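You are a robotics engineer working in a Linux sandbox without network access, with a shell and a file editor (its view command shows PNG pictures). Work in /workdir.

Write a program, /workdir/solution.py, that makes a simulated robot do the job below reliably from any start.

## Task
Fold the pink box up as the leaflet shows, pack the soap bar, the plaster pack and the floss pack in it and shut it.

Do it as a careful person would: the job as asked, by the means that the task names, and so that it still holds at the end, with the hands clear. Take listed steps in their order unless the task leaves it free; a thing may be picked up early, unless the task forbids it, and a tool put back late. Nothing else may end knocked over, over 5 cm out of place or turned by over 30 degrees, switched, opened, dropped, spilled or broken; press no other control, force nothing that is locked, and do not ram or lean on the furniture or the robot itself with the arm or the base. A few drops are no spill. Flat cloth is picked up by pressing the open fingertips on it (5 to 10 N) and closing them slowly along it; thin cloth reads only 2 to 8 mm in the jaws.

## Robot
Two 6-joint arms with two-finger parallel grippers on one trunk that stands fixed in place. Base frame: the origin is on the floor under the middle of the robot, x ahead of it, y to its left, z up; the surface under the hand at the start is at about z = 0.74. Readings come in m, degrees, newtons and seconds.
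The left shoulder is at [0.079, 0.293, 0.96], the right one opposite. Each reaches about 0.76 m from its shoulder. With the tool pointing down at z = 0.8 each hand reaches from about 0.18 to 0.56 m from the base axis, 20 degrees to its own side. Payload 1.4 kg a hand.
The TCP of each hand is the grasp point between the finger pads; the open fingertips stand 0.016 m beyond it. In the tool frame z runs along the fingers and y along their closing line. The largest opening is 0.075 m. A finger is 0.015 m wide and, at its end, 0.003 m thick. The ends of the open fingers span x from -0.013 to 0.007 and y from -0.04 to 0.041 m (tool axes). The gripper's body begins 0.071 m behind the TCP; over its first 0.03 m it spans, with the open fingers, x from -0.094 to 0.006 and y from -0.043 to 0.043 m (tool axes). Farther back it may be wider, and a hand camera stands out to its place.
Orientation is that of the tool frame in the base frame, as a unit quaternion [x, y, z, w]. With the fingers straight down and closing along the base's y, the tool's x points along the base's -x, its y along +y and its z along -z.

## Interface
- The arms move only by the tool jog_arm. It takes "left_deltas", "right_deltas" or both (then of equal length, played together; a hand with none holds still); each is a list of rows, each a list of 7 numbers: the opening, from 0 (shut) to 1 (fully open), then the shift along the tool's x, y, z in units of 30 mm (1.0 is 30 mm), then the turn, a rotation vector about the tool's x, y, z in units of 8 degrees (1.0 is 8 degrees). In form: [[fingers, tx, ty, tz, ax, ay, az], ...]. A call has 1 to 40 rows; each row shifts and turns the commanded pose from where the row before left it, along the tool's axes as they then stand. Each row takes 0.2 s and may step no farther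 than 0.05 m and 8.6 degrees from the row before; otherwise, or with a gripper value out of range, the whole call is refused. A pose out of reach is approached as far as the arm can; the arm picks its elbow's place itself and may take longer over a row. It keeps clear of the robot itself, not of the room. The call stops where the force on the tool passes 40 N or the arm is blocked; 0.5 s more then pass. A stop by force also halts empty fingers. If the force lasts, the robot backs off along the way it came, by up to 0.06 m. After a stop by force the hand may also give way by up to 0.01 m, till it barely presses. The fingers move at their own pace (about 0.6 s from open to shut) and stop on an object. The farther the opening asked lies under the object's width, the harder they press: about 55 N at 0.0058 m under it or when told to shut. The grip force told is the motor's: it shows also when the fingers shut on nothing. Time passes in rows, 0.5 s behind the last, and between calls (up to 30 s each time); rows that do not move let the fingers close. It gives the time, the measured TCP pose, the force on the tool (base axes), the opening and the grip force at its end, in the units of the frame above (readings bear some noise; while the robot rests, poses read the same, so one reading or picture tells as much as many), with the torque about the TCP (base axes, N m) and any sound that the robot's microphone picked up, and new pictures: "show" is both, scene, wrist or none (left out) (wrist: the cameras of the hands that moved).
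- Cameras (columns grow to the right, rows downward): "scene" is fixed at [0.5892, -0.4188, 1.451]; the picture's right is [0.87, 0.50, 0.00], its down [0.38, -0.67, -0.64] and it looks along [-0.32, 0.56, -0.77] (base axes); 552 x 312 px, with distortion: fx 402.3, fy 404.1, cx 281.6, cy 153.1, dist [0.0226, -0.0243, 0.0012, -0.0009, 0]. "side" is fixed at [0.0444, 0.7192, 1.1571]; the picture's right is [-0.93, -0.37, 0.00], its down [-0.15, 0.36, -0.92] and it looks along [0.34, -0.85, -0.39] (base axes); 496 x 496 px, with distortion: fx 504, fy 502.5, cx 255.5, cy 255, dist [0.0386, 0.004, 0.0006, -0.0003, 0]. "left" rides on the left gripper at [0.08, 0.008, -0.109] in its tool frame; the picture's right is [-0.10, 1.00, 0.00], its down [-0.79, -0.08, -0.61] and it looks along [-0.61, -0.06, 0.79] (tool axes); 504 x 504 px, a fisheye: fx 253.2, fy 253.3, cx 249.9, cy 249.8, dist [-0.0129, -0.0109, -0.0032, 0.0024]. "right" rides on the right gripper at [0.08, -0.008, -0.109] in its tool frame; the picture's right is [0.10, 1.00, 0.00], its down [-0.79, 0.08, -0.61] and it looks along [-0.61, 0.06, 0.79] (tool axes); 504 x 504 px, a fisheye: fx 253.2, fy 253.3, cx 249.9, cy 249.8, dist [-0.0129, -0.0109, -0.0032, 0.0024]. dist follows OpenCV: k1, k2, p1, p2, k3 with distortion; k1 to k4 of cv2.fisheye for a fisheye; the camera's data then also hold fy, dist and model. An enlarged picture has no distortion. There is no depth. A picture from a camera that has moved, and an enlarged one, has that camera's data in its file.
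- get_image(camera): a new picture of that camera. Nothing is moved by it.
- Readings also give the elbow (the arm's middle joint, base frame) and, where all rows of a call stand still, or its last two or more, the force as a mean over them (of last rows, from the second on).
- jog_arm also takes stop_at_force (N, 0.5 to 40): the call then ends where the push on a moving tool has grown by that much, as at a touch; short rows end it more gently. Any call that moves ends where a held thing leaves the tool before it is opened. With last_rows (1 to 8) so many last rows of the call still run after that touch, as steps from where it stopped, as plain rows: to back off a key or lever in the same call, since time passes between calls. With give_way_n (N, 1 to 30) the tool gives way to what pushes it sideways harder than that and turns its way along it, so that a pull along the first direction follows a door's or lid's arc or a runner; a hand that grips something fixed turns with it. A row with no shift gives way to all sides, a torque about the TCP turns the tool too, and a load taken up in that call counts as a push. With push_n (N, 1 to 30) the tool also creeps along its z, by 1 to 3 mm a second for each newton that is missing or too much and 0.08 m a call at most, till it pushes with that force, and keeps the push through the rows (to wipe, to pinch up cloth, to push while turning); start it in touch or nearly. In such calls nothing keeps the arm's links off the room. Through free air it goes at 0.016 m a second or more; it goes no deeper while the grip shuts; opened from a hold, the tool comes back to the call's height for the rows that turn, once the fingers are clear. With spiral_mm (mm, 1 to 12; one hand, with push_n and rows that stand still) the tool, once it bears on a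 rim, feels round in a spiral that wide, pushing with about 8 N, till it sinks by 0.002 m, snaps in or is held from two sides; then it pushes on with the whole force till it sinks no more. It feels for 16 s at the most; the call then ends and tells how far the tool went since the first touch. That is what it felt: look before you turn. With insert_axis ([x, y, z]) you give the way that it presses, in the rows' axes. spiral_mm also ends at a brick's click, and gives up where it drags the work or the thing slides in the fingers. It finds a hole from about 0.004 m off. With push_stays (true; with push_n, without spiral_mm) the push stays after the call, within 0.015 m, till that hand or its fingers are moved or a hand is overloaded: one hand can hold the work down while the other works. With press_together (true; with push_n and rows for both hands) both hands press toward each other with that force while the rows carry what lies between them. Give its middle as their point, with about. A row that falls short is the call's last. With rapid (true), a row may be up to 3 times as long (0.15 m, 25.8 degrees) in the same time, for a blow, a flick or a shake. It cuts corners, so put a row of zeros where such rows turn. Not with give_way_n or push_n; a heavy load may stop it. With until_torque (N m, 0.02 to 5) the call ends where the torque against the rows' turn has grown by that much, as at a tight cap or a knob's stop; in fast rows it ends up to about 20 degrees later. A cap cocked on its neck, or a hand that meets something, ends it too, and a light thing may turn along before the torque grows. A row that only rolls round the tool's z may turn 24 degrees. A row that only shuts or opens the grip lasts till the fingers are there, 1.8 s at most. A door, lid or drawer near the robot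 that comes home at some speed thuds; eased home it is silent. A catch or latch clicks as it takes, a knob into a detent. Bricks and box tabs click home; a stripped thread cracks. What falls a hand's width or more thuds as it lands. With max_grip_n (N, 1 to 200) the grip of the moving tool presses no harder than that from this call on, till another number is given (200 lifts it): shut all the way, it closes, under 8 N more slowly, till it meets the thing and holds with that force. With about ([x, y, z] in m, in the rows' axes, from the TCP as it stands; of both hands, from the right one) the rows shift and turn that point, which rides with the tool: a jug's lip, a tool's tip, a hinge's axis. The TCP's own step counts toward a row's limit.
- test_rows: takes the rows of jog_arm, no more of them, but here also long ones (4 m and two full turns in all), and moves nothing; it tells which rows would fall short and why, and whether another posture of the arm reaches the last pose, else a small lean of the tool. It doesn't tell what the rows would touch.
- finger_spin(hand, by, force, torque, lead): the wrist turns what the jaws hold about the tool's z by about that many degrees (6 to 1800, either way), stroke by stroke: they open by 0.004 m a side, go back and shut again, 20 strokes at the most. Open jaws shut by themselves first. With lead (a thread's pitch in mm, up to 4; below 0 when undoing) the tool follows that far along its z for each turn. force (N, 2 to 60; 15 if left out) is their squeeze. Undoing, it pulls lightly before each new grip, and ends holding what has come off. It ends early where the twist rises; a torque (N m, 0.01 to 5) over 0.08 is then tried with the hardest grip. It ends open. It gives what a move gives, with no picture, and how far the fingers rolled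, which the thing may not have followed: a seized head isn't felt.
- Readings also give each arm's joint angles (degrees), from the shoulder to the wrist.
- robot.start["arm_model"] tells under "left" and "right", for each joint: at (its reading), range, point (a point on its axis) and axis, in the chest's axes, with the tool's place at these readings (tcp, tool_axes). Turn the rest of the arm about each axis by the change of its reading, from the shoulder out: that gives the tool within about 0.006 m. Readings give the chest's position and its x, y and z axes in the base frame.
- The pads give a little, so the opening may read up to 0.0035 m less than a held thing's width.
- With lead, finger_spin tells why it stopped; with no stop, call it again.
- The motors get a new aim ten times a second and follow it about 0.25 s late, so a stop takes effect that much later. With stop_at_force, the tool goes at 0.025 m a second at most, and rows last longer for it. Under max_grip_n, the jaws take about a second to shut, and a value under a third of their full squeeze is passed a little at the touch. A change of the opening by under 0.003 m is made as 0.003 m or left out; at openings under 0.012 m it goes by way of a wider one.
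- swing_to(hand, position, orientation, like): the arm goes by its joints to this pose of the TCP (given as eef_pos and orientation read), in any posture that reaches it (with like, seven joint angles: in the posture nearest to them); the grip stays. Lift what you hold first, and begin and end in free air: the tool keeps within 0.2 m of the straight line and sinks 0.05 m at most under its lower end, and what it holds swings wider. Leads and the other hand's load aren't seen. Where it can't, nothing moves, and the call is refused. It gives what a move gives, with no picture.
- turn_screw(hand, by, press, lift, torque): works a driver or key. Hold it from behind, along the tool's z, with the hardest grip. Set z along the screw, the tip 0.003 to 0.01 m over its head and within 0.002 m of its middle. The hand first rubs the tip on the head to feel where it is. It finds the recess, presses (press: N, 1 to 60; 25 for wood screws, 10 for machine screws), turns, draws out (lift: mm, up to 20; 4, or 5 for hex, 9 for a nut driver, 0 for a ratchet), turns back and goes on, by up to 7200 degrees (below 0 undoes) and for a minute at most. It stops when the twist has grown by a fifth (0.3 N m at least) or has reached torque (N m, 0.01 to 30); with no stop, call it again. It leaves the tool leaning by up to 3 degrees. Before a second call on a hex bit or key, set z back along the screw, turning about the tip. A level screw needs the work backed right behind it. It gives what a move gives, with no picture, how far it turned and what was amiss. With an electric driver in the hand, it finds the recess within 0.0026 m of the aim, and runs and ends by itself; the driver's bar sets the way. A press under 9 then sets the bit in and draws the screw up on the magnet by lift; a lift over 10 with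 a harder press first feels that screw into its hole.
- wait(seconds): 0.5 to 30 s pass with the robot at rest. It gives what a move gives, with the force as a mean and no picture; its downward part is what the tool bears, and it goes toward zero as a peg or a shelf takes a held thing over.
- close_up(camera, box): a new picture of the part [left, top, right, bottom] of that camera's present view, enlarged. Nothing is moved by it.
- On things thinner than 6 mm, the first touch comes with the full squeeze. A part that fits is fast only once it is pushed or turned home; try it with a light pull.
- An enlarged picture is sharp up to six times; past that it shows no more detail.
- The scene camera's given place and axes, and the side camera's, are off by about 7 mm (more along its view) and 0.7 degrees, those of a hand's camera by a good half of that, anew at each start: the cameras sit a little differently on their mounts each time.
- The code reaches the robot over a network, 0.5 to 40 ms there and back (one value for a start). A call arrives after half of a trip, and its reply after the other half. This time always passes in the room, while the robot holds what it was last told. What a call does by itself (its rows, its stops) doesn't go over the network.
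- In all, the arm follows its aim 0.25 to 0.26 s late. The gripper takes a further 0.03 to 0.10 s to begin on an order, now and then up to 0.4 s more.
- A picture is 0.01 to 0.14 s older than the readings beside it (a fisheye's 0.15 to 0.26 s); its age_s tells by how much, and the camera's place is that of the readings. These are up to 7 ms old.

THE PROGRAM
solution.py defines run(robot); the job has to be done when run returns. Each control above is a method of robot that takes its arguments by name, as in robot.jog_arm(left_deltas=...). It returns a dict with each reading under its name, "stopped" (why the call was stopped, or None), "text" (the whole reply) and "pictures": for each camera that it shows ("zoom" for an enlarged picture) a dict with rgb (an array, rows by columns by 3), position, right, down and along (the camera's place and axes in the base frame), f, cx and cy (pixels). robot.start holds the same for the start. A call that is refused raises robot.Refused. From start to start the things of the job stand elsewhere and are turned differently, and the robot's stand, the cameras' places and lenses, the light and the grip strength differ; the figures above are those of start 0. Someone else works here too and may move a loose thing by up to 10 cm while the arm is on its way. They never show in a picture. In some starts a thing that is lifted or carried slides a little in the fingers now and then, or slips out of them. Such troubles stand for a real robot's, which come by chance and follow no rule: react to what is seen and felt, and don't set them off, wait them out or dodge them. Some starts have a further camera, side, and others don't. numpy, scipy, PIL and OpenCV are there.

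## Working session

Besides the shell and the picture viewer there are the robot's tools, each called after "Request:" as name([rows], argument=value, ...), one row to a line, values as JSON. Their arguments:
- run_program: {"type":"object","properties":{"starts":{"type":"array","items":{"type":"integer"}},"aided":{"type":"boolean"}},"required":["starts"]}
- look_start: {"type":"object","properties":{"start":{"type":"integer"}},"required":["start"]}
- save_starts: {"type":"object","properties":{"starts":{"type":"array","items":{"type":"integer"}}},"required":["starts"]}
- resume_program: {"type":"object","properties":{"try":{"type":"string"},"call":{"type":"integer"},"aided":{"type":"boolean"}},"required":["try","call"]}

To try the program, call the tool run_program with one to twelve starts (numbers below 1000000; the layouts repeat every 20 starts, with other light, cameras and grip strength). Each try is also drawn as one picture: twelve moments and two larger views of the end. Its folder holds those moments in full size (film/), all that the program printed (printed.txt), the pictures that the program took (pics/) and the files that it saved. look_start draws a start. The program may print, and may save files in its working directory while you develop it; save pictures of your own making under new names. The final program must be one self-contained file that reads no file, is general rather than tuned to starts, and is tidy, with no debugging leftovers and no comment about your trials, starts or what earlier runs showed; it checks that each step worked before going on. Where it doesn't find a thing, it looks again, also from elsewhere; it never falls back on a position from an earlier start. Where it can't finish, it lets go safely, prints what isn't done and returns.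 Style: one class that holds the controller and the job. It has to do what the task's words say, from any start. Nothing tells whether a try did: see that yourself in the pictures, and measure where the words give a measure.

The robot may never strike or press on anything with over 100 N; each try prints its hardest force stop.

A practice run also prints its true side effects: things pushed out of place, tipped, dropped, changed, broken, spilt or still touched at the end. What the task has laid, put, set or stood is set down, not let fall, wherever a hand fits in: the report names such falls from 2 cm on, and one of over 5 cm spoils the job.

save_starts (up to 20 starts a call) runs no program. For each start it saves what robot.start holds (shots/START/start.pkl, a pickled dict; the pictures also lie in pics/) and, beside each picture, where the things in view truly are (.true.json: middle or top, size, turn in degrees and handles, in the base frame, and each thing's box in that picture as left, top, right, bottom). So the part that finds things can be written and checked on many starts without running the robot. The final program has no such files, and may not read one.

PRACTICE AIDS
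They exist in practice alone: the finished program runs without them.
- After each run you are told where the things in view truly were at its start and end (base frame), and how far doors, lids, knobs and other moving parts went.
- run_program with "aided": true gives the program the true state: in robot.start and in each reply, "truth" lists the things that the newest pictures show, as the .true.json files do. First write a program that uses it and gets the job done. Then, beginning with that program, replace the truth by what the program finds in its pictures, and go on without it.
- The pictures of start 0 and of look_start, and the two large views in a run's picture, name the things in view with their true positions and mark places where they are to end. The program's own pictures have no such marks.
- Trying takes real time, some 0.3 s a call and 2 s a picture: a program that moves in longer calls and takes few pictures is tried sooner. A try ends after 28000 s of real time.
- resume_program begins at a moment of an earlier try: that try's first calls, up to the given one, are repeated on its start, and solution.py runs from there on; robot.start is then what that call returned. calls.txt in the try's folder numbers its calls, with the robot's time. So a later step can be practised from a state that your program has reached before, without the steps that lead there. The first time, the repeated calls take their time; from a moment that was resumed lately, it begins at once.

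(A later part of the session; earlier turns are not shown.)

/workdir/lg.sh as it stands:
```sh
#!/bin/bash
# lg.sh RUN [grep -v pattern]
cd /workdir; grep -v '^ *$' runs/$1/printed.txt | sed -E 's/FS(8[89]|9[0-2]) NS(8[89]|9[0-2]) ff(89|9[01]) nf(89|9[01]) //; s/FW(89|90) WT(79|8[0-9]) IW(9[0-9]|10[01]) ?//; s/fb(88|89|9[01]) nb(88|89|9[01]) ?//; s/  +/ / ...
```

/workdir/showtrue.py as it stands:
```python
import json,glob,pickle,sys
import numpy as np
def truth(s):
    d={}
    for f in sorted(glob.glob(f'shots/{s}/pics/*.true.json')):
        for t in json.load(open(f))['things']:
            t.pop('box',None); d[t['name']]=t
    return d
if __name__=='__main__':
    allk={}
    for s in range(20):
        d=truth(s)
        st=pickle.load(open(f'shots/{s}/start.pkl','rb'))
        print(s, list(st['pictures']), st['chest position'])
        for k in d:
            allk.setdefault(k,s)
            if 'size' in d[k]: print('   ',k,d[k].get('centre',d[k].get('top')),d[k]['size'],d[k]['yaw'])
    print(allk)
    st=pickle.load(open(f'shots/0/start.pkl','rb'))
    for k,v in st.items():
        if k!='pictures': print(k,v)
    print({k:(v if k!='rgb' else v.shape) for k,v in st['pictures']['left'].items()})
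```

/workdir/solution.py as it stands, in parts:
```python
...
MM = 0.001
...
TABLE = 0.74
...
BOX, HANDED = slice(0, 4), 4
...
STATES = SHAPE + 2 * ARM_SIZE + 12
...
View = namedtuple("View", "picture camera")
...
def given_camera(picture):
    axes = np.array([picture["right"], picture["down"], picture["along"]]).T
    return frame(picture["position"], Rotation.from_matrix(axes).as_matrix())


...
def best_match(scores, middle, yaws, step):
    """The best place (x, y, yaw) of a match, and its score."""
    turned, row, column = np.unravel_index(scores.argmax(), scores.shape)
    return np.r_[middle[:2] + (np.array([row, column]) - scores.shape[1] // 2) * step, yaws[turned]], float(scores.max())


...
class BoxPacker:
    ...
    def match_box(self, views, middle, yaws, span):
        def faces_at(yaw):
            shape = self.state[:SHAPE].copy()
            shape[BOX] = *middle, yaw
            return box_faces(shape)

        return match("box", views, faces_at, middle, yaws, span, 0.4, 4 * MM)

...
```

```bash
cd /workdir; cat mk.sh; wc -l dev/*.py | tail -40; sed -n '/def park/,/def let_go/p' src/10_arm.py; sed -n '/def leaning/,/def travel/p' src/10_arm.py
```

```text
#!/bin/bash
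cd /workdir
if [ -n "$1" ]; then cat src/*.py dev/harness.py "$@" dev/tail.py > solution.py; else cat src/*.py > solution.py; fi
python3 -c "import solution"
   25 dev/e6.py
   21 dev/e7.py
   27 dev/e8.py
   19 dev/e9.py
    5 dev/ed.py
   27 dev/fb.py
    2 dev/fresh.py
   18 dev/fric.py
   11 dev/full.py
   61 dev/geom.py
  131 dev/harness.py
   16 dev/ins.py
   13 dev/it.py
   15 dev/it2.py
   11 dev/it3.py
   19 dev/it4.py
   13 dev/it5.py
   27 dev/iw.py
    8 dev/jl.py
   33 dev/lib0.py
   13 dev/lk.py
   22 dev/m.py
   13 dev/m2.py
   15 dev/m_tr.py
   27 dev/mv.py
   13 dev/mv2.py
   20 dev/ns.py
   38 dev/p1.py
   22 dev/pin.py
   23 dev/pin2.py
    8 dev/pz.py
   18 dev/rows.py
    9 dev/slot.py
   26 dev/st.py
   13 dev/stiff.py
    8 dev/tail.py
   17 dev/top.py
   10 dev/tr.py
   11 dev/vw.py
 1227 total
    def park(self, hand, height=None):
        side = 1 if hand == "left" else -1
        pose = frame([0.29, side * 0.36, self.state[2] + 0.24], stance(-side * 45, 5))
        if hand in self.adrift or gap(self.tool(hand), pose)[0] > 0.03:
            self.travel(hand, Aim(pose, self.opening[hand], ()), height)

    def aim(self, point, axes, width=0, finger=0, force=None, other_force=None):
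        """Aim that puts a fingertip (1 or -1; 0 for their middle) at a point of the box frame.

        That fingertip presses with the force, and the opposite one with the other force.
        """
        box, point = box_frame(self.state), np.array(point, float)
        tip = TIP + finger * width / 2 * Y
        pose = box @ frame((point - axes @ tip) * MM, axes) @ np.diag([1, np.sign(self.state[HANDED]), 1, 1])
        places = (force, point), (other_force, point - axes[:, 1] * finger * width)
        return Aim(pose, width, [(box[:3, :3] @ push, carry(box, at * MM)) for push, at in places if push is not None])

    def hand_at(self, end):
        """The hand on the side of the box's lid (1) or of its front (-1)."""
        return "left" if end * np.cos(self.state[3]) > 0 else "right"

    def within_reach(self, hand, aims, bent=30):
        return all(self.reach(hand, aim.pose, bent) is not None for aim in aims)

    def clear_of_robot(self, hand, aim, margin=3):
        """Whether the command for an aim that presses, which lies beyond the aim, keeps off the robot's plate."""
        joints = self.reach(hand, aim.pose)
        return joints is not None and self.leeway(aim._replace(pose=self.pressing(hand, joints, aim.pushes)), ROBOT_PLATE) > margin

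    def fingertip(self, hand, finger=0):
        """Where a fingertip is in the box frame."""
        tip = (TIP + np.sign(self.state[HANDED]) * finger * self.width(hand) / 2 * Y) * MM
        return carry(np.linalg.inv(box_frame(self.state)) @ self.tool(hand), tip) / MM

    def leaning(self, hand, pose):
        """The pose, leaned away from the arm's foot by as little as brings it within reach, and twisted if that won't do."""
        across = np.cross(pose[:3, 3] - self.forward(hand, self.joints[hand])[1][0], UP)
        for twist, lean in product((0, 15, -15), (0, 5, 10, 15, 20, 25, 30, 40, 50, -10, -20)):
            leaned = frame(pose[:3, 3], turn(across, lean) @ turn(UP, twist) @ pose[:3, :3])
            if self.reach(hand, leaned) is not None:
                return leaned
        raise Failed(f"the {hand} arm cannot reach {np.round(pose[:3, 3], 3).tolist()}")

    def adapted(self, hand, aim):
        """The aim, leaned if the arm cannot get there from its present posture."""
        joints = self.as_read(hand, aim.pose, self.joints[hand])[1]
        return aim if self.joint_room(hand, joints, 20) > 1 else aim._replace(pose=self.leaning(hand, aim.pose))

    # ---------------------------------------------------------------- motion

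    def take_reading(self, reply):
        self.reading = reply
        self.clicks += reply.get("heard", "").count("click")
        for hand in HANDS:
            joints = self.inverse(hand, self.read_pose(hand), self.read_joints(hand))
            self.travelled(hand, self.read_joints(hand) if joints is None else joints)
        if reply.get("stopped"):
            self.command = {hand: self.read_pose(hand) for hand in HANDS}
            self.adrift |= set(HANDS)

    def wait(self, seconds):
        self.take_reading(self.robot.wait(seconds=seconds))

    def jog(self, steps, **options):
        """Command each hand's list of (pose as read, opening), one a row. Returns whether all rows ran."""
        for first in range(0, len(next(iter(steps.values()))), 40):
            rows, poses = {hand: [] for hand in steps}, {hand: [self.command[hand]] for hand in steps}
            for hand in steps:
                for pose, width in steps[hand][first:first + 40]:
                    step = np.linalg.inv(poses[hand][-1]) @ pose
                    shift, twist = step[:3, 3], log_turn(step[:3, :3])
                    rows[hand].append([float(v) for v in (width / OPENING, *(shift / 0.03), *(np.degrees(twist) / 8))])
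                    poses[hand].append(poses[hand][-1] @ nudge(np.r_[shift, twist]))
            reply = self.robot.jog_arm(**{hand + "_deltas": rows[hand] for hand in steps}, **options)
            short = re.search(r"out of reach.*?row (\d+)", reply["text"])
            for hand in steps:
                done = int(short[1]) - 1 if short else len(rows[hand])
                self.command[hand], self.opening[hand] = poses[hand][done], rows[hand][min(done, len(rows[hand]) - 1)][0] * OPENING
            self.take_reading(reply)
            if reply["stopped"] or short:
                self.adrift |= set(steps)
                return False
        return True

    def swing(self, hand, pose):
        """Go by the joints to a true pose in free air; this also makes the commanded pose known again after a stop."""
        pose, joints = self.as_read(hand, pose, self.reach(hand, pose))
        reply = self.robot.swing_to(hand=hand, position=pose[:3, 3].tolist(), like=np.insert(np.degrees(joints), 2, 0).tolist(),
                                    orientation=Rotation.from_matrix(pose[:3, :3]).as_quat().tolist())
        self.command[hand] = pose
        self.adrift.discard(hand)
        self.take_reading(reply)

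    def pressing(self, hand, joints, pushes):
        """The pose to command so that the soft joints, held at these angles, give these pushes."""
        _, points, axes = self.forward(hand, joints)
        torque = sum(np.cross(axes, point - points) @ force for force, point in pushes)
        return self.forward(hand, joints + torque * COMPLIANCE)[0]

    def command_for(self, hand, aim):
        """The command under which the soft joints come to rest at the aim, pressing as it asks."""
        pose, joints = self.as_read(hand, aim.pose, self.joints[hand])
        if self.joint_room(hand, joints, 20) < 0.5:
            raise Failed(f"the {hand} arm cannot reach {np.round(aim.pose[:3, 3], 3).tolist()}")
        self.travelled(hand, joints)
        return self.pressing(hand, joints, aim.pushes) if aim.pushes else pose

    def move_both(self, plans, pace=30, **options):
        """Take the hands through their aims together, along straight lines, by at most pace (mm) a row."""
        steps = {hand: [(self.command[hand], self.opening[hand])] for hand in plans}
        for aims in zip(*plans.values()):
            legs = {hand: (*steps[hand][-1], self.command_for(hand, aim), aim.width) for hand, aim in zip(plans, aims)}
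            gaps = np.array([gap(start, end) for start, _, end, _ in legs.values()])
            count = max(1, int(np.ceil((gaps / [pace * MM, 8]).max())))
            for hand, (start, first, end, last) in legs.items():
                steps[hand] += [(between(start, end, share), last if min(first, last) == 0 else first + share * (last - first))
                                for share in np.arange(1, count + 1) / count]
        return self.jog({hand: rows[1:] for hand, rows in steps.items()}, **options)

    def move(self, hand, aims, pace=30, **options):
        return self.move_both({hand: aims}, pace, **options)

    def insist(self, hand, aim):
        """Go to the aim, although card that gives way between the fingers stops the arm."""
        for _ in range(8):
            if self.move(hand, [aim], 5):
                return True
            if "held thing" not in self.reading["text"]:
                break
        return False

    def settle(self, hand, aim, within=0.7 * MM):
        """Work against the joints' friction until the tool rests at the aim."""
        for _ in range(3):
            joints, (miss, tilt) = self.joints[hand], gap(aim.pose, self.tool(hand))
            wanted, commanded = self.as_read(hand, aim.pose, joints)[1], self.inverse(hand, self.command[hand], joints)
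            if miss < within or wanted is None or commanded is None:
                return
            step = (wanted - joints) / max(1, miss / (6 * MM), tilt / 4)
            self.jog({hand: [(self.forward(hand, commanded + step)[0], self.opening[hand])]})

    def follow(self, hand, aims, pace=6):
        """Go through the aims one by one, making up at each for what the load held the tool back at the last."""
        offset = np.zeros(3)
        for aim in aims:
            self.move(hand, [aim._replace(pose=frame(offset, np.eye(3)) @ aim.pose)], pace)
            offset = np.clip(offset + 0.7 * (aim.pose[:3, 3] - self.tool(hand)[:3, 3]), -15 * MM, 15 * MM)

    def jaws(self, hand, width, force=200):
        """Open or shut the fingers, squeezing with no more than the force. Returns the opening reached."""
        self.jog({hand: [(self.command[hand], min(width, OPENING))]}, max_grip_n=force)
        return self.width(hand)

    def width(self, hand):
        return self.reading[hand + "_width"] / MM

    def raised(self, hand, pose, height, out=0.0):
        rise = max(0.0, self.state[2] + height * MM - pose[2, 3])
        return self.leaning(hand, frame([out, 0, rise], np.eye(3)) @ pose)

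    def regain(self, hand, height):
        """Lift a hand after a stop, farther out where the robot's body is in the way, and make its command known again."""
        for out in (0, 0.05, 0.1):
            pose = self.raised(hand, self.tool(hand), height, out)
            if self.move(hand, [Aim(pose, self.opening[hand], ())], 45):
                break
        self.swing(hand, pose)

    def travel(self, hand, aim, height=None):
```

```bash
cd /workdir; cat > dev/fb.py <<'EOF'
import sys,json,glob,pickle,numpy as np,cv2,os
sys.path.insert(0,'/workdir')
from solution import *
def load(d,n):
    p=json.load(open(d+n+'.json'));p['rgb']=cv2.imread(d+n+'.png')[...,::-1].copy();return p
for run in sorted(glob.glob('runs/085_*')):
    d=run+'/pics/'
    names=sorted(os.path.basename(x)[:-4] for x in glob.glob(d+'*.png') if not os.path.basename(x).startswith('000'))[:3]
    views=[View(p,given_camera(p)) for p in (load(d,n) for n in names)]
    s=object.__new__(BoxPacker);s.state=np.zeros(STATES);s.state[2]=TABLE;s.state[HANDED]=1
    middle, yaws = np.array([0.38, 0, TABLE]), np.radians(np.arange(-90, 270, 4))
    sc=s.match_box(views, middle, yaws, 0.32)
    a=best_match(sc[:45],middle,yaws[:45],4*MM);b=best_match(sc[45:],middle,yaws[45:],4*MM)
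    print(run,names,np.round(a[0]*[1000,1000,57.3]),round(a[1],2),np.round(b[0]*[1000,1000,57.3]),round(b[1],2))
EOF
python3 dev/fb.py
```

```text
runs/085_start120 ['005_scene', '007_left', '009_right'] [284. -12.  -2.] 1.4 [292. 120. 182.] 1.28
runs/085_start121 ['005_scene', '007_left', '009_right'] [ 252. -100.  -14.] 1.29 [292.  28. 162.] 1.78
runs/085_start123 ['005_scene', '007_left', '009_right'] [288.  56.  -6.] 1.55 [304. 192. 174.] 1.35
runs/085_start124 ['005_scene', '007_left', '009_right'] [492.  -8.  10.] 1.33 [480. 128. 194.] 1.36
runs/085_start126 ['005_scene', '007_left', '009_right'] [304.  72.  22.] 1.32 [260. 180. 198.] 1.08
runs/085_start127 ['005_scene', '007_left', '009_right'] [280.  28.  18.] 1.63 [232. 156. 194.] 1.27
runs/085_start128 ['005_scene', '007_left', '009_right'] [392.  76.  -6.] 1.28 [412. 216. 166.] 1.07
runs/085_start130 ['005_scene', '007_left', '009_right'] [352. -28.  30.] 1.2 [284.  96. 206.] 1.07
runs/085_start131 ['005_scene', '007_left', '009_right'] [492.  40.  18.] 1.17 [448. 172. 202.] 1.1
runs/085_start133 ['005_scene', '007_left', '009_right'] [ 456. -192.   14.] 1.32 [432. -96. 190.] 1.03
runs/085_start135 ['005_scene', '007_left', '009_right'] [432. -80.   6.] 1.38 [412.  56. 182.] 1.2
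runs/085_start137 ['005_scene', '007_left', '009_right'] [316.  16.  10.] 1.22 [300. 140. 190.] 1.05
```

```bash
cd /workdir; cat dev/harness.py; grep -n "search_blank\|find_blank\|fit_view" src/*.py dev/m.py mock.py
```

```text
import pickle, time, inspect
np.set_printoptions(precision=1, suppress=True, linewidth=190)
SHORT={'far side':'FS','near side':'NS','far front ear':'ff','near front ear':'nf','far back ear':'fb','near back ear':'nb','front wall':'FW','wall top':'WT','inner wall':'IW','back wall':'BW','lid':'LID','far wing':'fw','near wing':'nw','flap':'FL'}
def truth_name(k,handed):
    f,n=('right','left') if handed>0 else ('left','right')
    return k.replace('far',f).replace('near ',n+' ').replace('wing','lid wing').replace('flap','lid flap')
class Dev(BoxPacker):
    strokes_done=0;misses=[];tries=4;verbose=1;cheat=False;finger=0;clicks=0;adrift=set()
    def truth(s,r=None):
        d=s.__dict__.setdefault('known',{})
        d.update({t['name'].replace('pink box ',''):t for t in (r or s.reading).get('truth',[])});return d
    def true_shape(s):
        t=s.truth();b=t.get('pink box');sh=s.state[:SHAPE].copy()
        if b is None or s.mock:return sh
        sh[:2]=b['centre'][:2];sh[3]=np.radians(b['yaw'])
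        for k in SHORT:
            n=truth_name(k,sh[HANDED])
            if n in t:sh[FOLD[k]]=np.radians(t[n]['now'])
        return sh
    @property
    def mock(s): return type(s.robot.r).__name__=='Mock'
    def say(s,tag,*hands):
        if s.mock:return
        t=s.truth();b=t.get('pink box');o='%5.1f #%d %s:'%(s.reading['time'],s.robot.n,tag)
        for h in hands:o+=' %s%s w%.1f g%.0f F%s'%(h[0].upper(),s.fingertip(h,s.finger),s.width(h),s.reading[h+'_grip_force'],np.round(s.reading[h+'_force']).astype(int))
        if b:
            sh=s.true_shape();o+=' box(%.0f %.0f %.1f t%.0f)'%(sh[0]*1000,sh[1]*1000,b['yaw'],b['tilt'])
            o+=' '+' '.join('%s%.0f'%(SHORT[k],np.degrees(sh[FOLD[k]])) for k in SHORT if abs(sh[FOLD[k]])>0.015)
        ex=[l for l in s.reading['text'].split('\n') if not l.startswith(('left_','right_','chest','time','stops so','left joints','right joints','truth'))]
        print(o,*[e[:200] for e in ex])
    def box_from_truth(s):
        t=s.truth(s.robot.start)['pink box'];s.state[:5]=t['centre'][0],t['centre'][1],0.74,np.radians(t['yaw']),np.sign(np.cos(np.radians(t['yaw'])))
    def caller(s):
        own={n for n in dir(Dev) if n in Dev.__dict__}|{'move','move_both','jog','travel','settle','ease','follow','trace'}
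        for f in inspect.stack(0)[2:]:
            if f.function not in own and not f.function.startswith('<'):return f.function
    def jog(s,steps,**k):
        if s.mock:s.robot.r.tag=s.caller()
        q0={h:s.read_joints(h) for h in steps};r=super().jog(steps,**k)
        if not s.mock:
            with open('jogs.pkl','ab') as f:pickle.dump(dict(n=s.robot.n,who=s.caller(),ok=r,q0=q0,steps=steps,reading={k:v for k,v in s.reading.items() if k not in('pictures','text','truth')}),f)
        if s.verbose>1 or not r or 'heard' in s.reading:s.say(s.caller(),*steps)
        return r
    split=False
    def move(s,hand,aims,*a,**k):
        if not s.split:return super().move(hand,aims,*a,**k)
        return all([super(Dev,s).move(hand,[aim],*a,**k) for aim in aims])
    def inspect(s,hand,name,degrees,*a):
        if s.mock:return s.expect(name,degrees,3)
        return super().inspect(hand,name,degrees,*a)
    def wait(s,t):
        super().wait(t)
        if t>2 and s.caller() in('bend','raise_back'):s.say('held',s.hand_at(1))
    def bend(s,hand,b):
        super().bend(hand,b);s.say('bent '+b.panel)
    def fit_view(s,name,view):
        if s.mock:return 0
        r=super().fit_view(name,view);s.misses.append(round(r*1000));return r
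    def look(s,name,view=None):
        if s.mock:return View(s.robot.start['pictures'][name],np.eye(4))
        view=view or BoxPacker.view(s,name);s.misses=[]
        before={k:(v.copy() if hasattr(v,'copy') else v) for k,v in s.__dict__.items() if k in('state','covariance','joints','slack')}
        t0=s.tool(name)
        try:return super().look(name,view)
        finally:
            sh=s.true_shape();d=s.state[:SHAPE]-sh;d[3]=(d[3]+np.pi)%(2*np.pi)-np.pi
            pickle.dump(dict(before,name=name,picture=view.picture,true=sh,after=s.state.copy(),reading={k:v for k,v in s.reading.items() if k not in('pictures','text')},model=s.model,chest=s.chest,mount=s.mount),open('look_%03d.pkl'%s.robot.n,'wb'))
            if s.verbose:print('   look #%d %s %s: m%s err%s %.1f'%(s.robot.n,name,s.caller(),s.misses,d[:3]*1000,np.degrees(d[3])),*['%s%+.0f'%(SHORT[k],np.degrees(d[FOLD[k]])) for k in SHORT if abs(d[FOLD[k]])>0.035],'hand%s'%((s.tool(name)-t0)[:3,3]*1000))
    TAGS=dict(set_up='cal',fold_sides='sides',fold_ears='ears',fold_front='front',fold_lid='lid',raise_back='back',pack='packed',shut='end')
    def attempt(s,step,*a):
        class W:
            def __eq__(w,o):return step==o
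            def __ne__(w,o):return step!=o
            def __call__(w):
                try:step()
                except Exception as e:
                    import traceback;s.say('MISHAP %s %s'%(type(e).__name__,[x.name for x in traceback.extract_tb(e.__traceback__)][1:]));raise
        r=super().attempt(W(),*a)
        if step.__name__ in('set_up','pack','shut') and r and not s.mock:print(s.goods_err(GOODS))
        if r:s.ckpt(s.TAGS[step.__name__])
        return r
    def find_box(s,creases):
        if s.mock:return
        V=[];v0=s.view;s.view=lambda n:V.append((n,v0(n))) or V[-1][1]
        before={k:(v.copy() if hasattr(v,'copy') else v) for k,v in s.__dict__.items() if k in('state','covariance','joints','slack','model','chest','mount')}
        try:super().find_box(creases)
        finally:del s.view
        sh=s.true_shape();d=s.state[:SHAPE]-sh;pickle.dump(dict(before,V=[(n,v.picture) for n,v in V],true=sh),open('fbox_%03d.pkl'%s.robot.n,'wb'))
        print('   find_box #%d err%s %.1f'%(s.robot.n,d[:3]*1000,(np.degrees(d[3])+180)%360-180),*['%s%+.0f'%(SHORT[k],np.degrees(d[FOLD[k]])) for k in SHORT if abs(d[FOLD[k]])>0.035])
    def crease(s,name):
        super().crease(name);s.say('creased '+name)
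    def goods_err(s,names):
        t=s.truth();o=[]
        for g in names:
            p={**s.goods,**s.packed}[g]
            if g in t:o.append('%s(%.0f %.0f %.0f) true(%.0f %.0f %.0f %.0f t%d)'%(g[:4],p[0]*1000,p[1]*1000,np.degrees(p[2]),*np.array(t[g]['centre'])*1000,t[g]['yaw'],t[g]['tilt']))
        return ' '.join(o)
    def search_good(s,name,views,*a,**k):
        if not s.mock:pickle.dump(dict(v=[tuple(v) for v in views],name=name,a=a,state=s.state,goods=s.goods,T=s.truth()),open('view_%03d.pkl'%s.robot.n,'wb'))
        r=super().search_good(name,views,*a,**k);s.score=r[1];return r
    def sight(s,hand,name,*a):
        r=super().sight(hand,name,*a);print('   sight #%d %s %s sc%.2f %s'%(s.robot.n,s.caller(),r,s.score,s.goods_err([name])));return r
    def shift_box(s,side,place):
        print('   shift to',place*[1000,1000,57.3]);r=super().shift_box(side,place);s.say('shifted');return r
    def drag(s,name,target):
        print('   drag',name,'to',target*[1000,1000,57.3]);return super().drag(name,target)
    def zoom(s,cam,P,w):
        if s.mock:return
        P=carry(box_frame(s.state),np.array(P)*MM);p=s.robot.start['pictures'][cam]
        c=s.camera(cam,p)[0];u=project(p,c,P);k=p['f']*w*MM/((P-c[:3,3])@c[:3,2])/2;H,W=p['rgb'].shape[:2];ky=k*H/W
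        return s.robot.close_up(camera=cam,box=[int(max(0,u[0]-k)),int(max(0,u[1]-ky)),int(min(W,u[0]+k)),int(min(H,u[1]+ky))])
    def ckpt(s,tag):
        if s.mock:return
        s.say('CKPT '+tag)
        d={k:v for k,v in s.__dict__.items() if k not in('robot',)};d['start0']=s.robot.start;d['n']=s.robot.n
        pickle.dump(d,open('ck_%s.pkl'%tag,'wb'))
class Count:
    def __init__(s,r,n=0): s.r=r;s.n=n;s.start=r.start;s.Refused=r.Refused
    def __getattr__(s,k):
        def f(**kw):
            s.n+=1;return getattr(s.r,k)(**kw)
        return f
def fresh(robot,cls=None):
    s=(cls or Dev)(Count(robot))
    if s.mock:robot.bind(s)
    return s
def resume(robot,path,cls=None):
    d=pickle.load(open('/workdir/runs/%s/ck_%s.pkl'%tuple(path.split(':')),'rb'));s=object.__new__(cls or Dev);st=d.pop('start0');n=d.pop('n');s.__dict__.update(d);s.robot=Count(robot,n);s.robot.start=st
    if s.mock:robot.r=dict(s.reading);robot.bind(s)
    return s
src/20_see.py:164:    def fit_view(self, name, view):
src/20_see.py:173:        miss = self.fit_view(hand, view)
src/20_see.py:177:            if self.fit_view(hand, view) > 0.8 * miss:
src/25_find.py:12:    def search_blank(self, views):
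src/25_find.py:34:    def find_blank(self):
src/25_find.py:39:        place, score = self.search_blank([self.view(name) for name in ("scene", *HANDS)])
src/40_lid.py:50:        self.fit_view(hand, self.view(hand))
src/50_job.py:5:        self.find_blank()
```

```bash
cd /workdir; for r in 120 121 123 126 127 128 130 131 133 135 137; do echo == $r; W=170 ./lg.sh 085_start$r | grep -v 'held thing' | grep -E 'MISHAP|Mishap|out of reach|STOP|stopped' | head -8; done
```

```text
== 120
576.7 #381 roll_front: R[-61.4 -69.8 34.6] w27.8 g3 F[0 -2 0] box(353 -38 3.0 t1) FS85 NS92 ff90 nf92 fb94 nb93 FW90 WT21 IW118 stopped in row 1 (right hand): the held th
580.0 #383 roll_front: R[-60.9 -72.6 31.6] w19.8 g6 F[1 0 0] box(353 -37 3.0 t0) FS87 NS92 ff90 nf92 fb94 nb93 FW90 WT29 IW125 stopped in row 2 (right hand): the held thi
== 121
== 123
578.3 #382 roll_front: R[-60.1 -69.6 34.5] w28.1 g4 F[-1 0 0] box(352 -33 2.0 t1) FS85 NS92 ff90 nf95 fb94 nb94 FW90 WT21 IW118 stopped in row 1 (right hand): the held th
580.4 #383 roll_front: R[-60.5 -70.5 29.9] w24.4 g4 F[0 0 0] box(352 -32 1.0 t0) FS86 NS92 ff90 nf92 fb94 nb94 FW90 WT23 IW126 stopped in row 5 (right hand): the held thi
583.0 #384 roll_front: R[-58.8 -72.6 24.4] w18.4 g6 F[1 0 -1] box(353 -31 1.0 t0) FS87 NS92 ff90 nf91 fb94 nb94 FW90 WT37 IW125 stopped in row 5 (right hand): the held th
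584.6 #385 roll_front: R[-57.7 -75.3 24.2] w14.3 g6 F[1 0 0] box(353 -31 2.0 t0) FS87 NS92 ff90 nf90 fb94 nb94 FW90 WT45 IW124 stopped in row 4 (right hand): the held thi
== 126
156.5 #104 press_on: L[12.6 58.7 2.3] w0.0 g38 F[-1 0 21] box(283 79 23.0 t0) FS20 left hand out of reach, approached as far as the arm can: row 12 (row 12: the arm would
276.7 #182 pinch_lift: R[-108.6 -56.6 7.1] w62.6 g0 F[1 -1 0] box(362 -44 7.0 t0) FS79 NS12 ff-1 fb-1 stopped in row 5 (right hand): the force on the tool passed its limi
631.5 #421 roll_front: R[-61.3 -69.3 32.4] w26.3 g6 F[-1 -1 0] box(352 -36 4.0 t1) FS85 NS92 ff90 nf94 fb94 nb95 FW90 WT24 IW119 stopped in row 1 (right hand): the held t
633.1 #422 roll_front: R[-60.8 -70.6 32. ] w23.0 g5 F[0 0 0] box(352 -35 3.0 t0) FS86 NS92 ff90 nf93 fb94 nb95 FW90 WT23 IW125 stopped in row 4 (right hand): the held thi
635.0 #423 roll_front: R[-60. -72.6 29.3] w18.7 g8 F[0 0 0] box(352 -35 3.0 t0) FS87 NS92 ff90 nf91 fb94 nb95 FW90 WT32 IW126 stopped in row 5 (right hand): the held thin
758.1 #500 MISHAP Failed ['fold_lid', 'bend', 'bend', 'travel', 'move', 'move', 'move_both', 'command_for']: box(341 -51 2.0 t0) fb94 nb95 BW42 LID12 FL1
Mishap: the left arm cannot reach [0.222, -0.037, 0.959].
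762.1 #501 let_go: L[-91. 121.7 211.9] w0.0 g40 F[0 0 0] box(341 -50 2.0 t0) fb94 nb95 BW42 LID12 FL1 left hand out of reach, approached as far as the arm can: row 17 (ro
== 127
650.7 #423 roll_front: R[-60. -69. 29.6] w27.7 g3 F[0 -1 -1] box(345 -32 3.0 t0) FS86 NS92 ff90 nf93 fb95 nb91 FW90 WT25 IW119 stopped in row 1 (right hand): the held thi
652.3 #424 roll_front: R[-58.8 -70.9 28.9] w24.4 g2 F[0 1 1] box(345 -31 3.0 t0) FS86 NS92 ff90 nf92 fb95 nb91 FW90 WT25 IW125 stopped in row 3 (right hand): the held thi
== 128
586.9 #385 roll_front: R[-59.8 -70.7 35. ] w26.5 g6 F[0 -1 0] box(362 -35 -2.0 t1) FS85 NS92 ff90 nf94 fb96 nb92 FW90 WT21 IW120 stopped in row 1 (right hand): the held t
589.2 #386 roll_front: R[-59.6 -70.9 33.3] w23.8 g4 F[1 0 0] box(363 -34 -2.0 t0) FS86 NS92 ff90 nf94 fb96 nb92 FW90 WT20 IW125 stopped in row 5 (right hand): the held th
591.8 #387 roll_front: R[-60.2 -72.7 32. ] w20.1 g6 F[0 0 0] box(363 -34 -2.0 t0) FS87 NS92 ff90 nf92 fb96 nb92 FW90 WT28 IW126 stopped in row 6 (right hand): the held th
594.3 #388 roll_front: R[-57.2 -75.5 24.3] w15.6 g4 F[0 0 0] box(364 -33 -2.0 t0) FS87 NS92 ff90 nf90 fb96 nb92 FW90 WT44 IW123 stopped in row 6 (right hand): the held th
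781.7 #496 MISHAP Failed ['fold_lid', 'bend', 'bend']: box(361 -55 5.0 t0) fb95 nb92 BW42 LID11 FL1
Mishap: the near wing is not between the fingers.
== 130
614.6 #398 roll_front: R[-60.9 -68.1 30.8] w30.2 g5 F[-1 0 -1] box(382 -23 3.0 t1) FS85 NS92 ff90 nf94 fb93 nb93 FW90 WT22 IW117 stopped in row 6 (right hand): the held t
616.3 #399 roll_front: R[-60.3 -69.7 30.2] w27.2 g7 F[1 0 -1] box(383 -21 3.0 t0) FS86 NS92 ff90 nf94 fb93 nb93 FW90 WT22 IW121 stopped in row 3 (right hand): the held th
618.1 #400 roll_front: R[-61.8 -70.6 30.6] w23.5 g6 F[0 0 0] box(382 -21 3.0 t0) FS86 NS92 ff90 nf93 fb93 nb93 FW90 WT22 IW126 stopped in row 4 (right hand): the held thi
621.2 #402 roll_front: R[-61.2 -76.1 31.5] w13.0 g13 F[0 -1 0] box(382 -21 3.0 t0) FS87 NS92 ff90 nf91 fb93 nb93 FW90 WT44 IW124 stopped in row 2 (right hand): the held t
== 131
820.2 #494 MISHAP Failed ['fold_lid', 'bend', 'bend', 'travel', 'move', 'move', 'move_both', 'command_for']: box(408 -47 12.0 t0) fb95 nb94 BW43 LID12 FL1
Mishap: the left arm cannot reach [0.298, -0.089, 0.945].
824.2 #495 let_go: L[-83. 127.1 214.1] w0.0 g40 F[0 1 -1] box(408 -47 12.0 t0) fb95 nb94 BW43 LID12 FL1 left hand out of reach, approached as far as the arm can: row 16 (
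825.9 #497 let_go: L[-82.8 127.2 213.8] w15.1 g0 F[0 0 0] box(408 -47 12.0 t0) fb95 nb94 BW43 LID12 FL1 left hand out of reach, approached as far as the arm can: row 1 (r
892.4 #535 fold_lid: L[-100.6 157.5 205.8] w44.3 g0 F[-1 1 -1] box(408 -46 13.0 t0) fb95 nb94 BW39 LID12 nw68 FL1 left hand out of reach, approached as far as the arm can
892.4 #535 MISHAP Failed ['fold_lid', 'bend', 'bend', 'travel']: box(408 -46 13.0 t0) fb95 nb94 BW39 LID12 nw68 FL1 left hand out of reach, approached as far as the arm c
Mishap: the left hand has not got to where it was sent.
895.1 #538 let_go: L[-100.2 156.2 208.6] w59.1 g0 F[0 0 0] box(408 -46 13.0 t0) fb95 nb94 BW39 LID12 nw68 FL1 left hand out of reach, approached as far as the arm can: ro
== 133
721.1 #462 roll_front: R[-61.2 -66.9 35.2] w31.7 g4 F[0 -1 0] box(401 -27 1.0 t0) FS84 NS92 ff90 nf93 fb91 nb95 FW90 WT16 IW117 stopped in row 4 (right hand): the held th
724.0 #463 roll_front: R[-59. -68.2 26. ] w25.9 g5 F[0 1 1] box(402 -26 1.0 t0) FS86 NS92 ff90 nf93 fb91 nb95 FW90 WT21 IW126 stopped in row 5 (right hand): the held thin
727.8 #465 roll_front: R[-56.7 -70.9 24.9] w20.5 g5 F[0 -1 0] box(402 -24 2.0 t0) FS87 NS92 ff90 nf90 fb91 nb95 FW90 WT33 IW126 stopped in row 2 (right hand): the held th
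1032.2 #608 fold_lid: L[-101.9 158. 206.1] w44.3 g0 F[-1 0 -1] box(403 -43 14.0 t0) fb91 nb95 BW41 LID12 nw68 FL1 left hand out of reach, approached as far as the arm can
1032.2 #608 MISHAP Failed ['fold_lid', 'bend', 'bend', 'travel']: box(403 -43 14.0 t0) fb91 nb95 BW41 LID12 nw68 FL1 left hand out of reach, approached as far as the arm 
Mishap: the left hand has not got to where it was sent.
1137.6 #673 MISHAP Failed ['fold_lid', 'bend', 'bend']: box(401 -41 16.0 t0) fb91 nb95 BW42 LID12 fw66 nw91 FL-1
Mishap: the far wing is not between the fingers.
== 135
594.7 #395 roll_front: R[-61.1 -67.9 36.3] w29.6 g10 F[-1 -3 0] box(399 -28 0.0 t0) FS84 NS92 ff90 nf93 fb95 nb91 FW90 WT15 IW118 stopped in row 4 (right hand): the held 
596.7 #396 roll_front: R[-61.4 -70.1 37. ] w25.8 g8 F[0 0 -2] box(400 -28 0.0 t0) FS85 NS92 ff90 nf93 fb95 nb91 FW90 WT17 IW122 stopped in row 5 (right hand): the held th
599.1 #397 roll_front: R[-62.8 -71. 36.5] w24.1 g1 F[0 1 2] box(399 -27 0.0 t0) FS86 NS92 ff90 nf92 fb95 nb91 FW90 WT20 IW123 stopped in row 7 (right hand): the held thin
601.2 #398 roll_front: R[-61.5 -73.2 33.1] w19.7 g9 F[0 -1 -1] box(399 -28 0.0 t0) FS87 NS92 ff90 nf92 fb95 nb91 FW90 WT27 IW127 stopped in row 6 (right hand): the held t
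808.7 #512 fold_lid: L[-100.5 155.9 206.2] w44.2 g0 F[0 2 -1] box(409 -41 13.0 t0) fb95 nb92 BW40 LID14 nw67 FL1 left hand out of reach, approached as far as the arm can:
808.7 #512 MISHAP Failed ['fold_lid', 'bend', 'bend', 'travel']: box(409 -41 13.0 t0) fb95 nb92 BW40 LID14 nw67 FL1 left hand out of reach, approached as far as the arm c
Mishap: the left hand has not got to where it was sent.
809.5 #513 let_go: L[-100.3 155.7 206.2] w44.2 g0 F[-1 0 1] box(409 -41 13.0 t0) fb95 nb92 BW40 LID14 nw67 FL1 left hand out of reach, approached as far as the arm can: r
== 137
691.7 #454 roll_front: R[-59. -71.4 33.5] w25.0 g2 F[0 0 1] box(377 -14 7.0 t1) FS86 NS92 ff90 nf92 fb94 nb92 FW90 WT20 IW124 stopped in row 1 (right hand): the held thin
695.2 #456 roll_front: R[-59.4 -75.3 27.1] w14.3 g8 F[1 1 0] box(377 -13 7.0 t0) FS87 NS92 ff90 nf90 fb94 nb92 FW90 WT44 IW124 stopped in row 2 (right hand): the held thi
```

```bash
cd /workdir; for r in 120 121 123 126 127 128 130 131 133 135 137; do echo == $r; W=420 ./lg.sh 085_start$r | grep -v 'held thing\|roll_front' | grep -E 'MISHAP|Mishap|out of reach|stopped' | sed -e 's/approached as far as the arm can//; s/ F\[[^]]*\]//; s/fb9. nb9. //' | cut -c1-330 | head -8; done
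```

```text
== 120
== 121
== 123
== 126
156.5 #104 press_on: L[12.6 58.7 2.3] w0.0 g38 box(283 79 23.0 t0) FS20 left hand out of reach, : row 12 (row 12: the arm would meet the robot's body; short by 0.009 m and 2.0 degrees)
276.7 #182 pinch_lift: R[-108.6 -56.6 7.1] w62.6 g0 box(362 -44 7.0 t0) FS79 NS12 ff-1 fb-1 stopped in row 5 (right hand): the force on the tool passed its limit at 40 N (the readings are from after the stop); the commanded pose is now the measured one
758.1 #500 MISHAP Failed ['fold_lid', 'bend', 'bend', 'travel', 'move', 'move', 'move_both', 'command_for']: box(341 -51 2.0 t0) BW42 LID12 FL1
Mishap: the left arm cannot reach [0.222, -0.037, 0.959].
762.1 #501 let_go: L[-91. 121.7 211.9] w0.0 g40 box(341 -50 2.0 t0) BW42 LID12 FL1 left hand out of reach, : row 17 (row 17: the arm would meet the other arm; short by 0.019 m and 5.0 degrees)
764.0 #503 let_go: L[-92.5 123.8 220.4] w15.1 g0 box(341 -50 2.0 t0) BW42 LID12 FL1 left hand out of reach, : row 2 (row 2: the arm would meet the other arm; short by 0.005 m and 0.0 degrees)
Mishap: the box is not in sight.
== 127
== 128
781.7 #496 MISHAP Failed ['fold_lid', 'bend', 'bend']: box(361 -55 5.0 t0) BW42 LID11 FL1
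Mishap: the near wing is not between the fingers.
== 130
== 131
820.2 #494 MISHAP Failed ['fold_lid', 'bend', 'bend', 'travel', 'move', 'move', 'move_both', 'command_for']: box(408 -47 12.0 t0) BW43 LID12 FL1
Mishap: the left arm cannot reach [0.298, -0.089, 0.945].
824.2 #495 let_go: L[-83. 127.1 214.1] w0.0 g40 box(408 -47 12.0 t0) BW43 LID12 FL1 left hand out of reach, : row 16 (row 16: the arm would meet the other arm; short by 0.005 m and 1.0 degrees)
825.9 #497 let_go: L[-82.8 127.2 213.8] w15.1 g0 box(408 -47 12.0 t0) BW43 LID12 FL1 left hand out of reach, : row 1 (row 1: the arm would meet the other arm; short by 0.014 m and 3.0 degrees)
892.4 #535 fold_lid: L[-100.6 157.5 205.8] w44.3 g0 box(408 -46 13.0 t0) BW39 LID12 nw68 FL1 left hand out of reach, : row 7 (row 7: the arm would meet the other arm; short by 0.012 m and 6.0 degrees)
892.4 #535 MISHAP Failed ['fold_lid', 'bend', 'bend', 'travel']: box(408 -46 13.0 t0) BW39 LID12 nw68 FL1 left hand out of reach, : row 7 (row 7: the arm would meet the other arm; short by 0.012 m and 6.0 degrees)
Mishap: the left hand has not got to where it was sent.
895.1 #538 let_go: L[-100.2 156.2 208.6] w59.1 g0 box(408 -46 13.0 t0) BW39 LID12 nw68 FL1 left hand out of reach, : row 2 (row 2: the arm would meet the other arm; short by 0.012 m and 0.0 degrees)
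== 133
1032.2 #608 fold_lid: L[-101.9 158. 206.1] w44.3 g0 box(403 -43 14.0 t0) BW41 LID12 nw68 FL1 left hand out of reach, : row 7 (row 7: the arm would meet the other arm; short by 0.012 m and 6.0 degrees)
1032.2 #608 MISHAP Failed ['fold_lid', 'bend', 'bend', 'travel']: box(403 -43 14.0 t0) BW41 LID12 nw68 FL1 left hand out of reach, : row 7 (row 7: the arm would meet the other arm; short by 0.012 m and 6.0 degrees)
Mishap: the left hand has not got to where it was sent.
1137.6 #673 MISHAP Failed ['fold_lid', 'bend', 'bend']: box(401 -41 16.0 t0) BW42 LID12 fw66 nw91 FL-1
Mishap: the far wing is not between the fingers.
== 135
808.7 #512 fold_lid: L[-100.5 155.9 206.2] w44.2 g0 box(409 -41 13.0 t0) BW40 LID14 nw67 FL1 left hand out of reach, : row 7 (row 7: the arm would meet the other arm; short by 0.009 m and 5.0 degrees)
808.7 #512 MISHAP Failed ['fold_lid', 'bend', 'bend', 'travel']: box(409 -41 13.0 t0) BW40 LID14 nw67 FL1 left hand out of reach, : row 7 (row 7: the arm would meet the other arm; short by 0.009 m and 5.0 degrees)
Mishap: the left hand has not got to where it was sent.
809.5 #513 let_go: L[-100.3 155.7 206.2] w44.2 g0 box(409 -41 13.0 t0) BW40 LID14 nw67 FL1 left hand out of reach, : row 1 (row 1: the arm would meet the other arm; short by 0.005 m and 2.0 degrees)
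811.1 #515 let_go: L[-100.2 155.3 206. ] w59.2 g0 box(409 -41 13.0 t0) BW40 LID14 nw67 FL1 left hand out of reach, : row 1 (row 1: the arm would meet the other arm; short by 0.006 m and 2.0 degrees)
== 137
```

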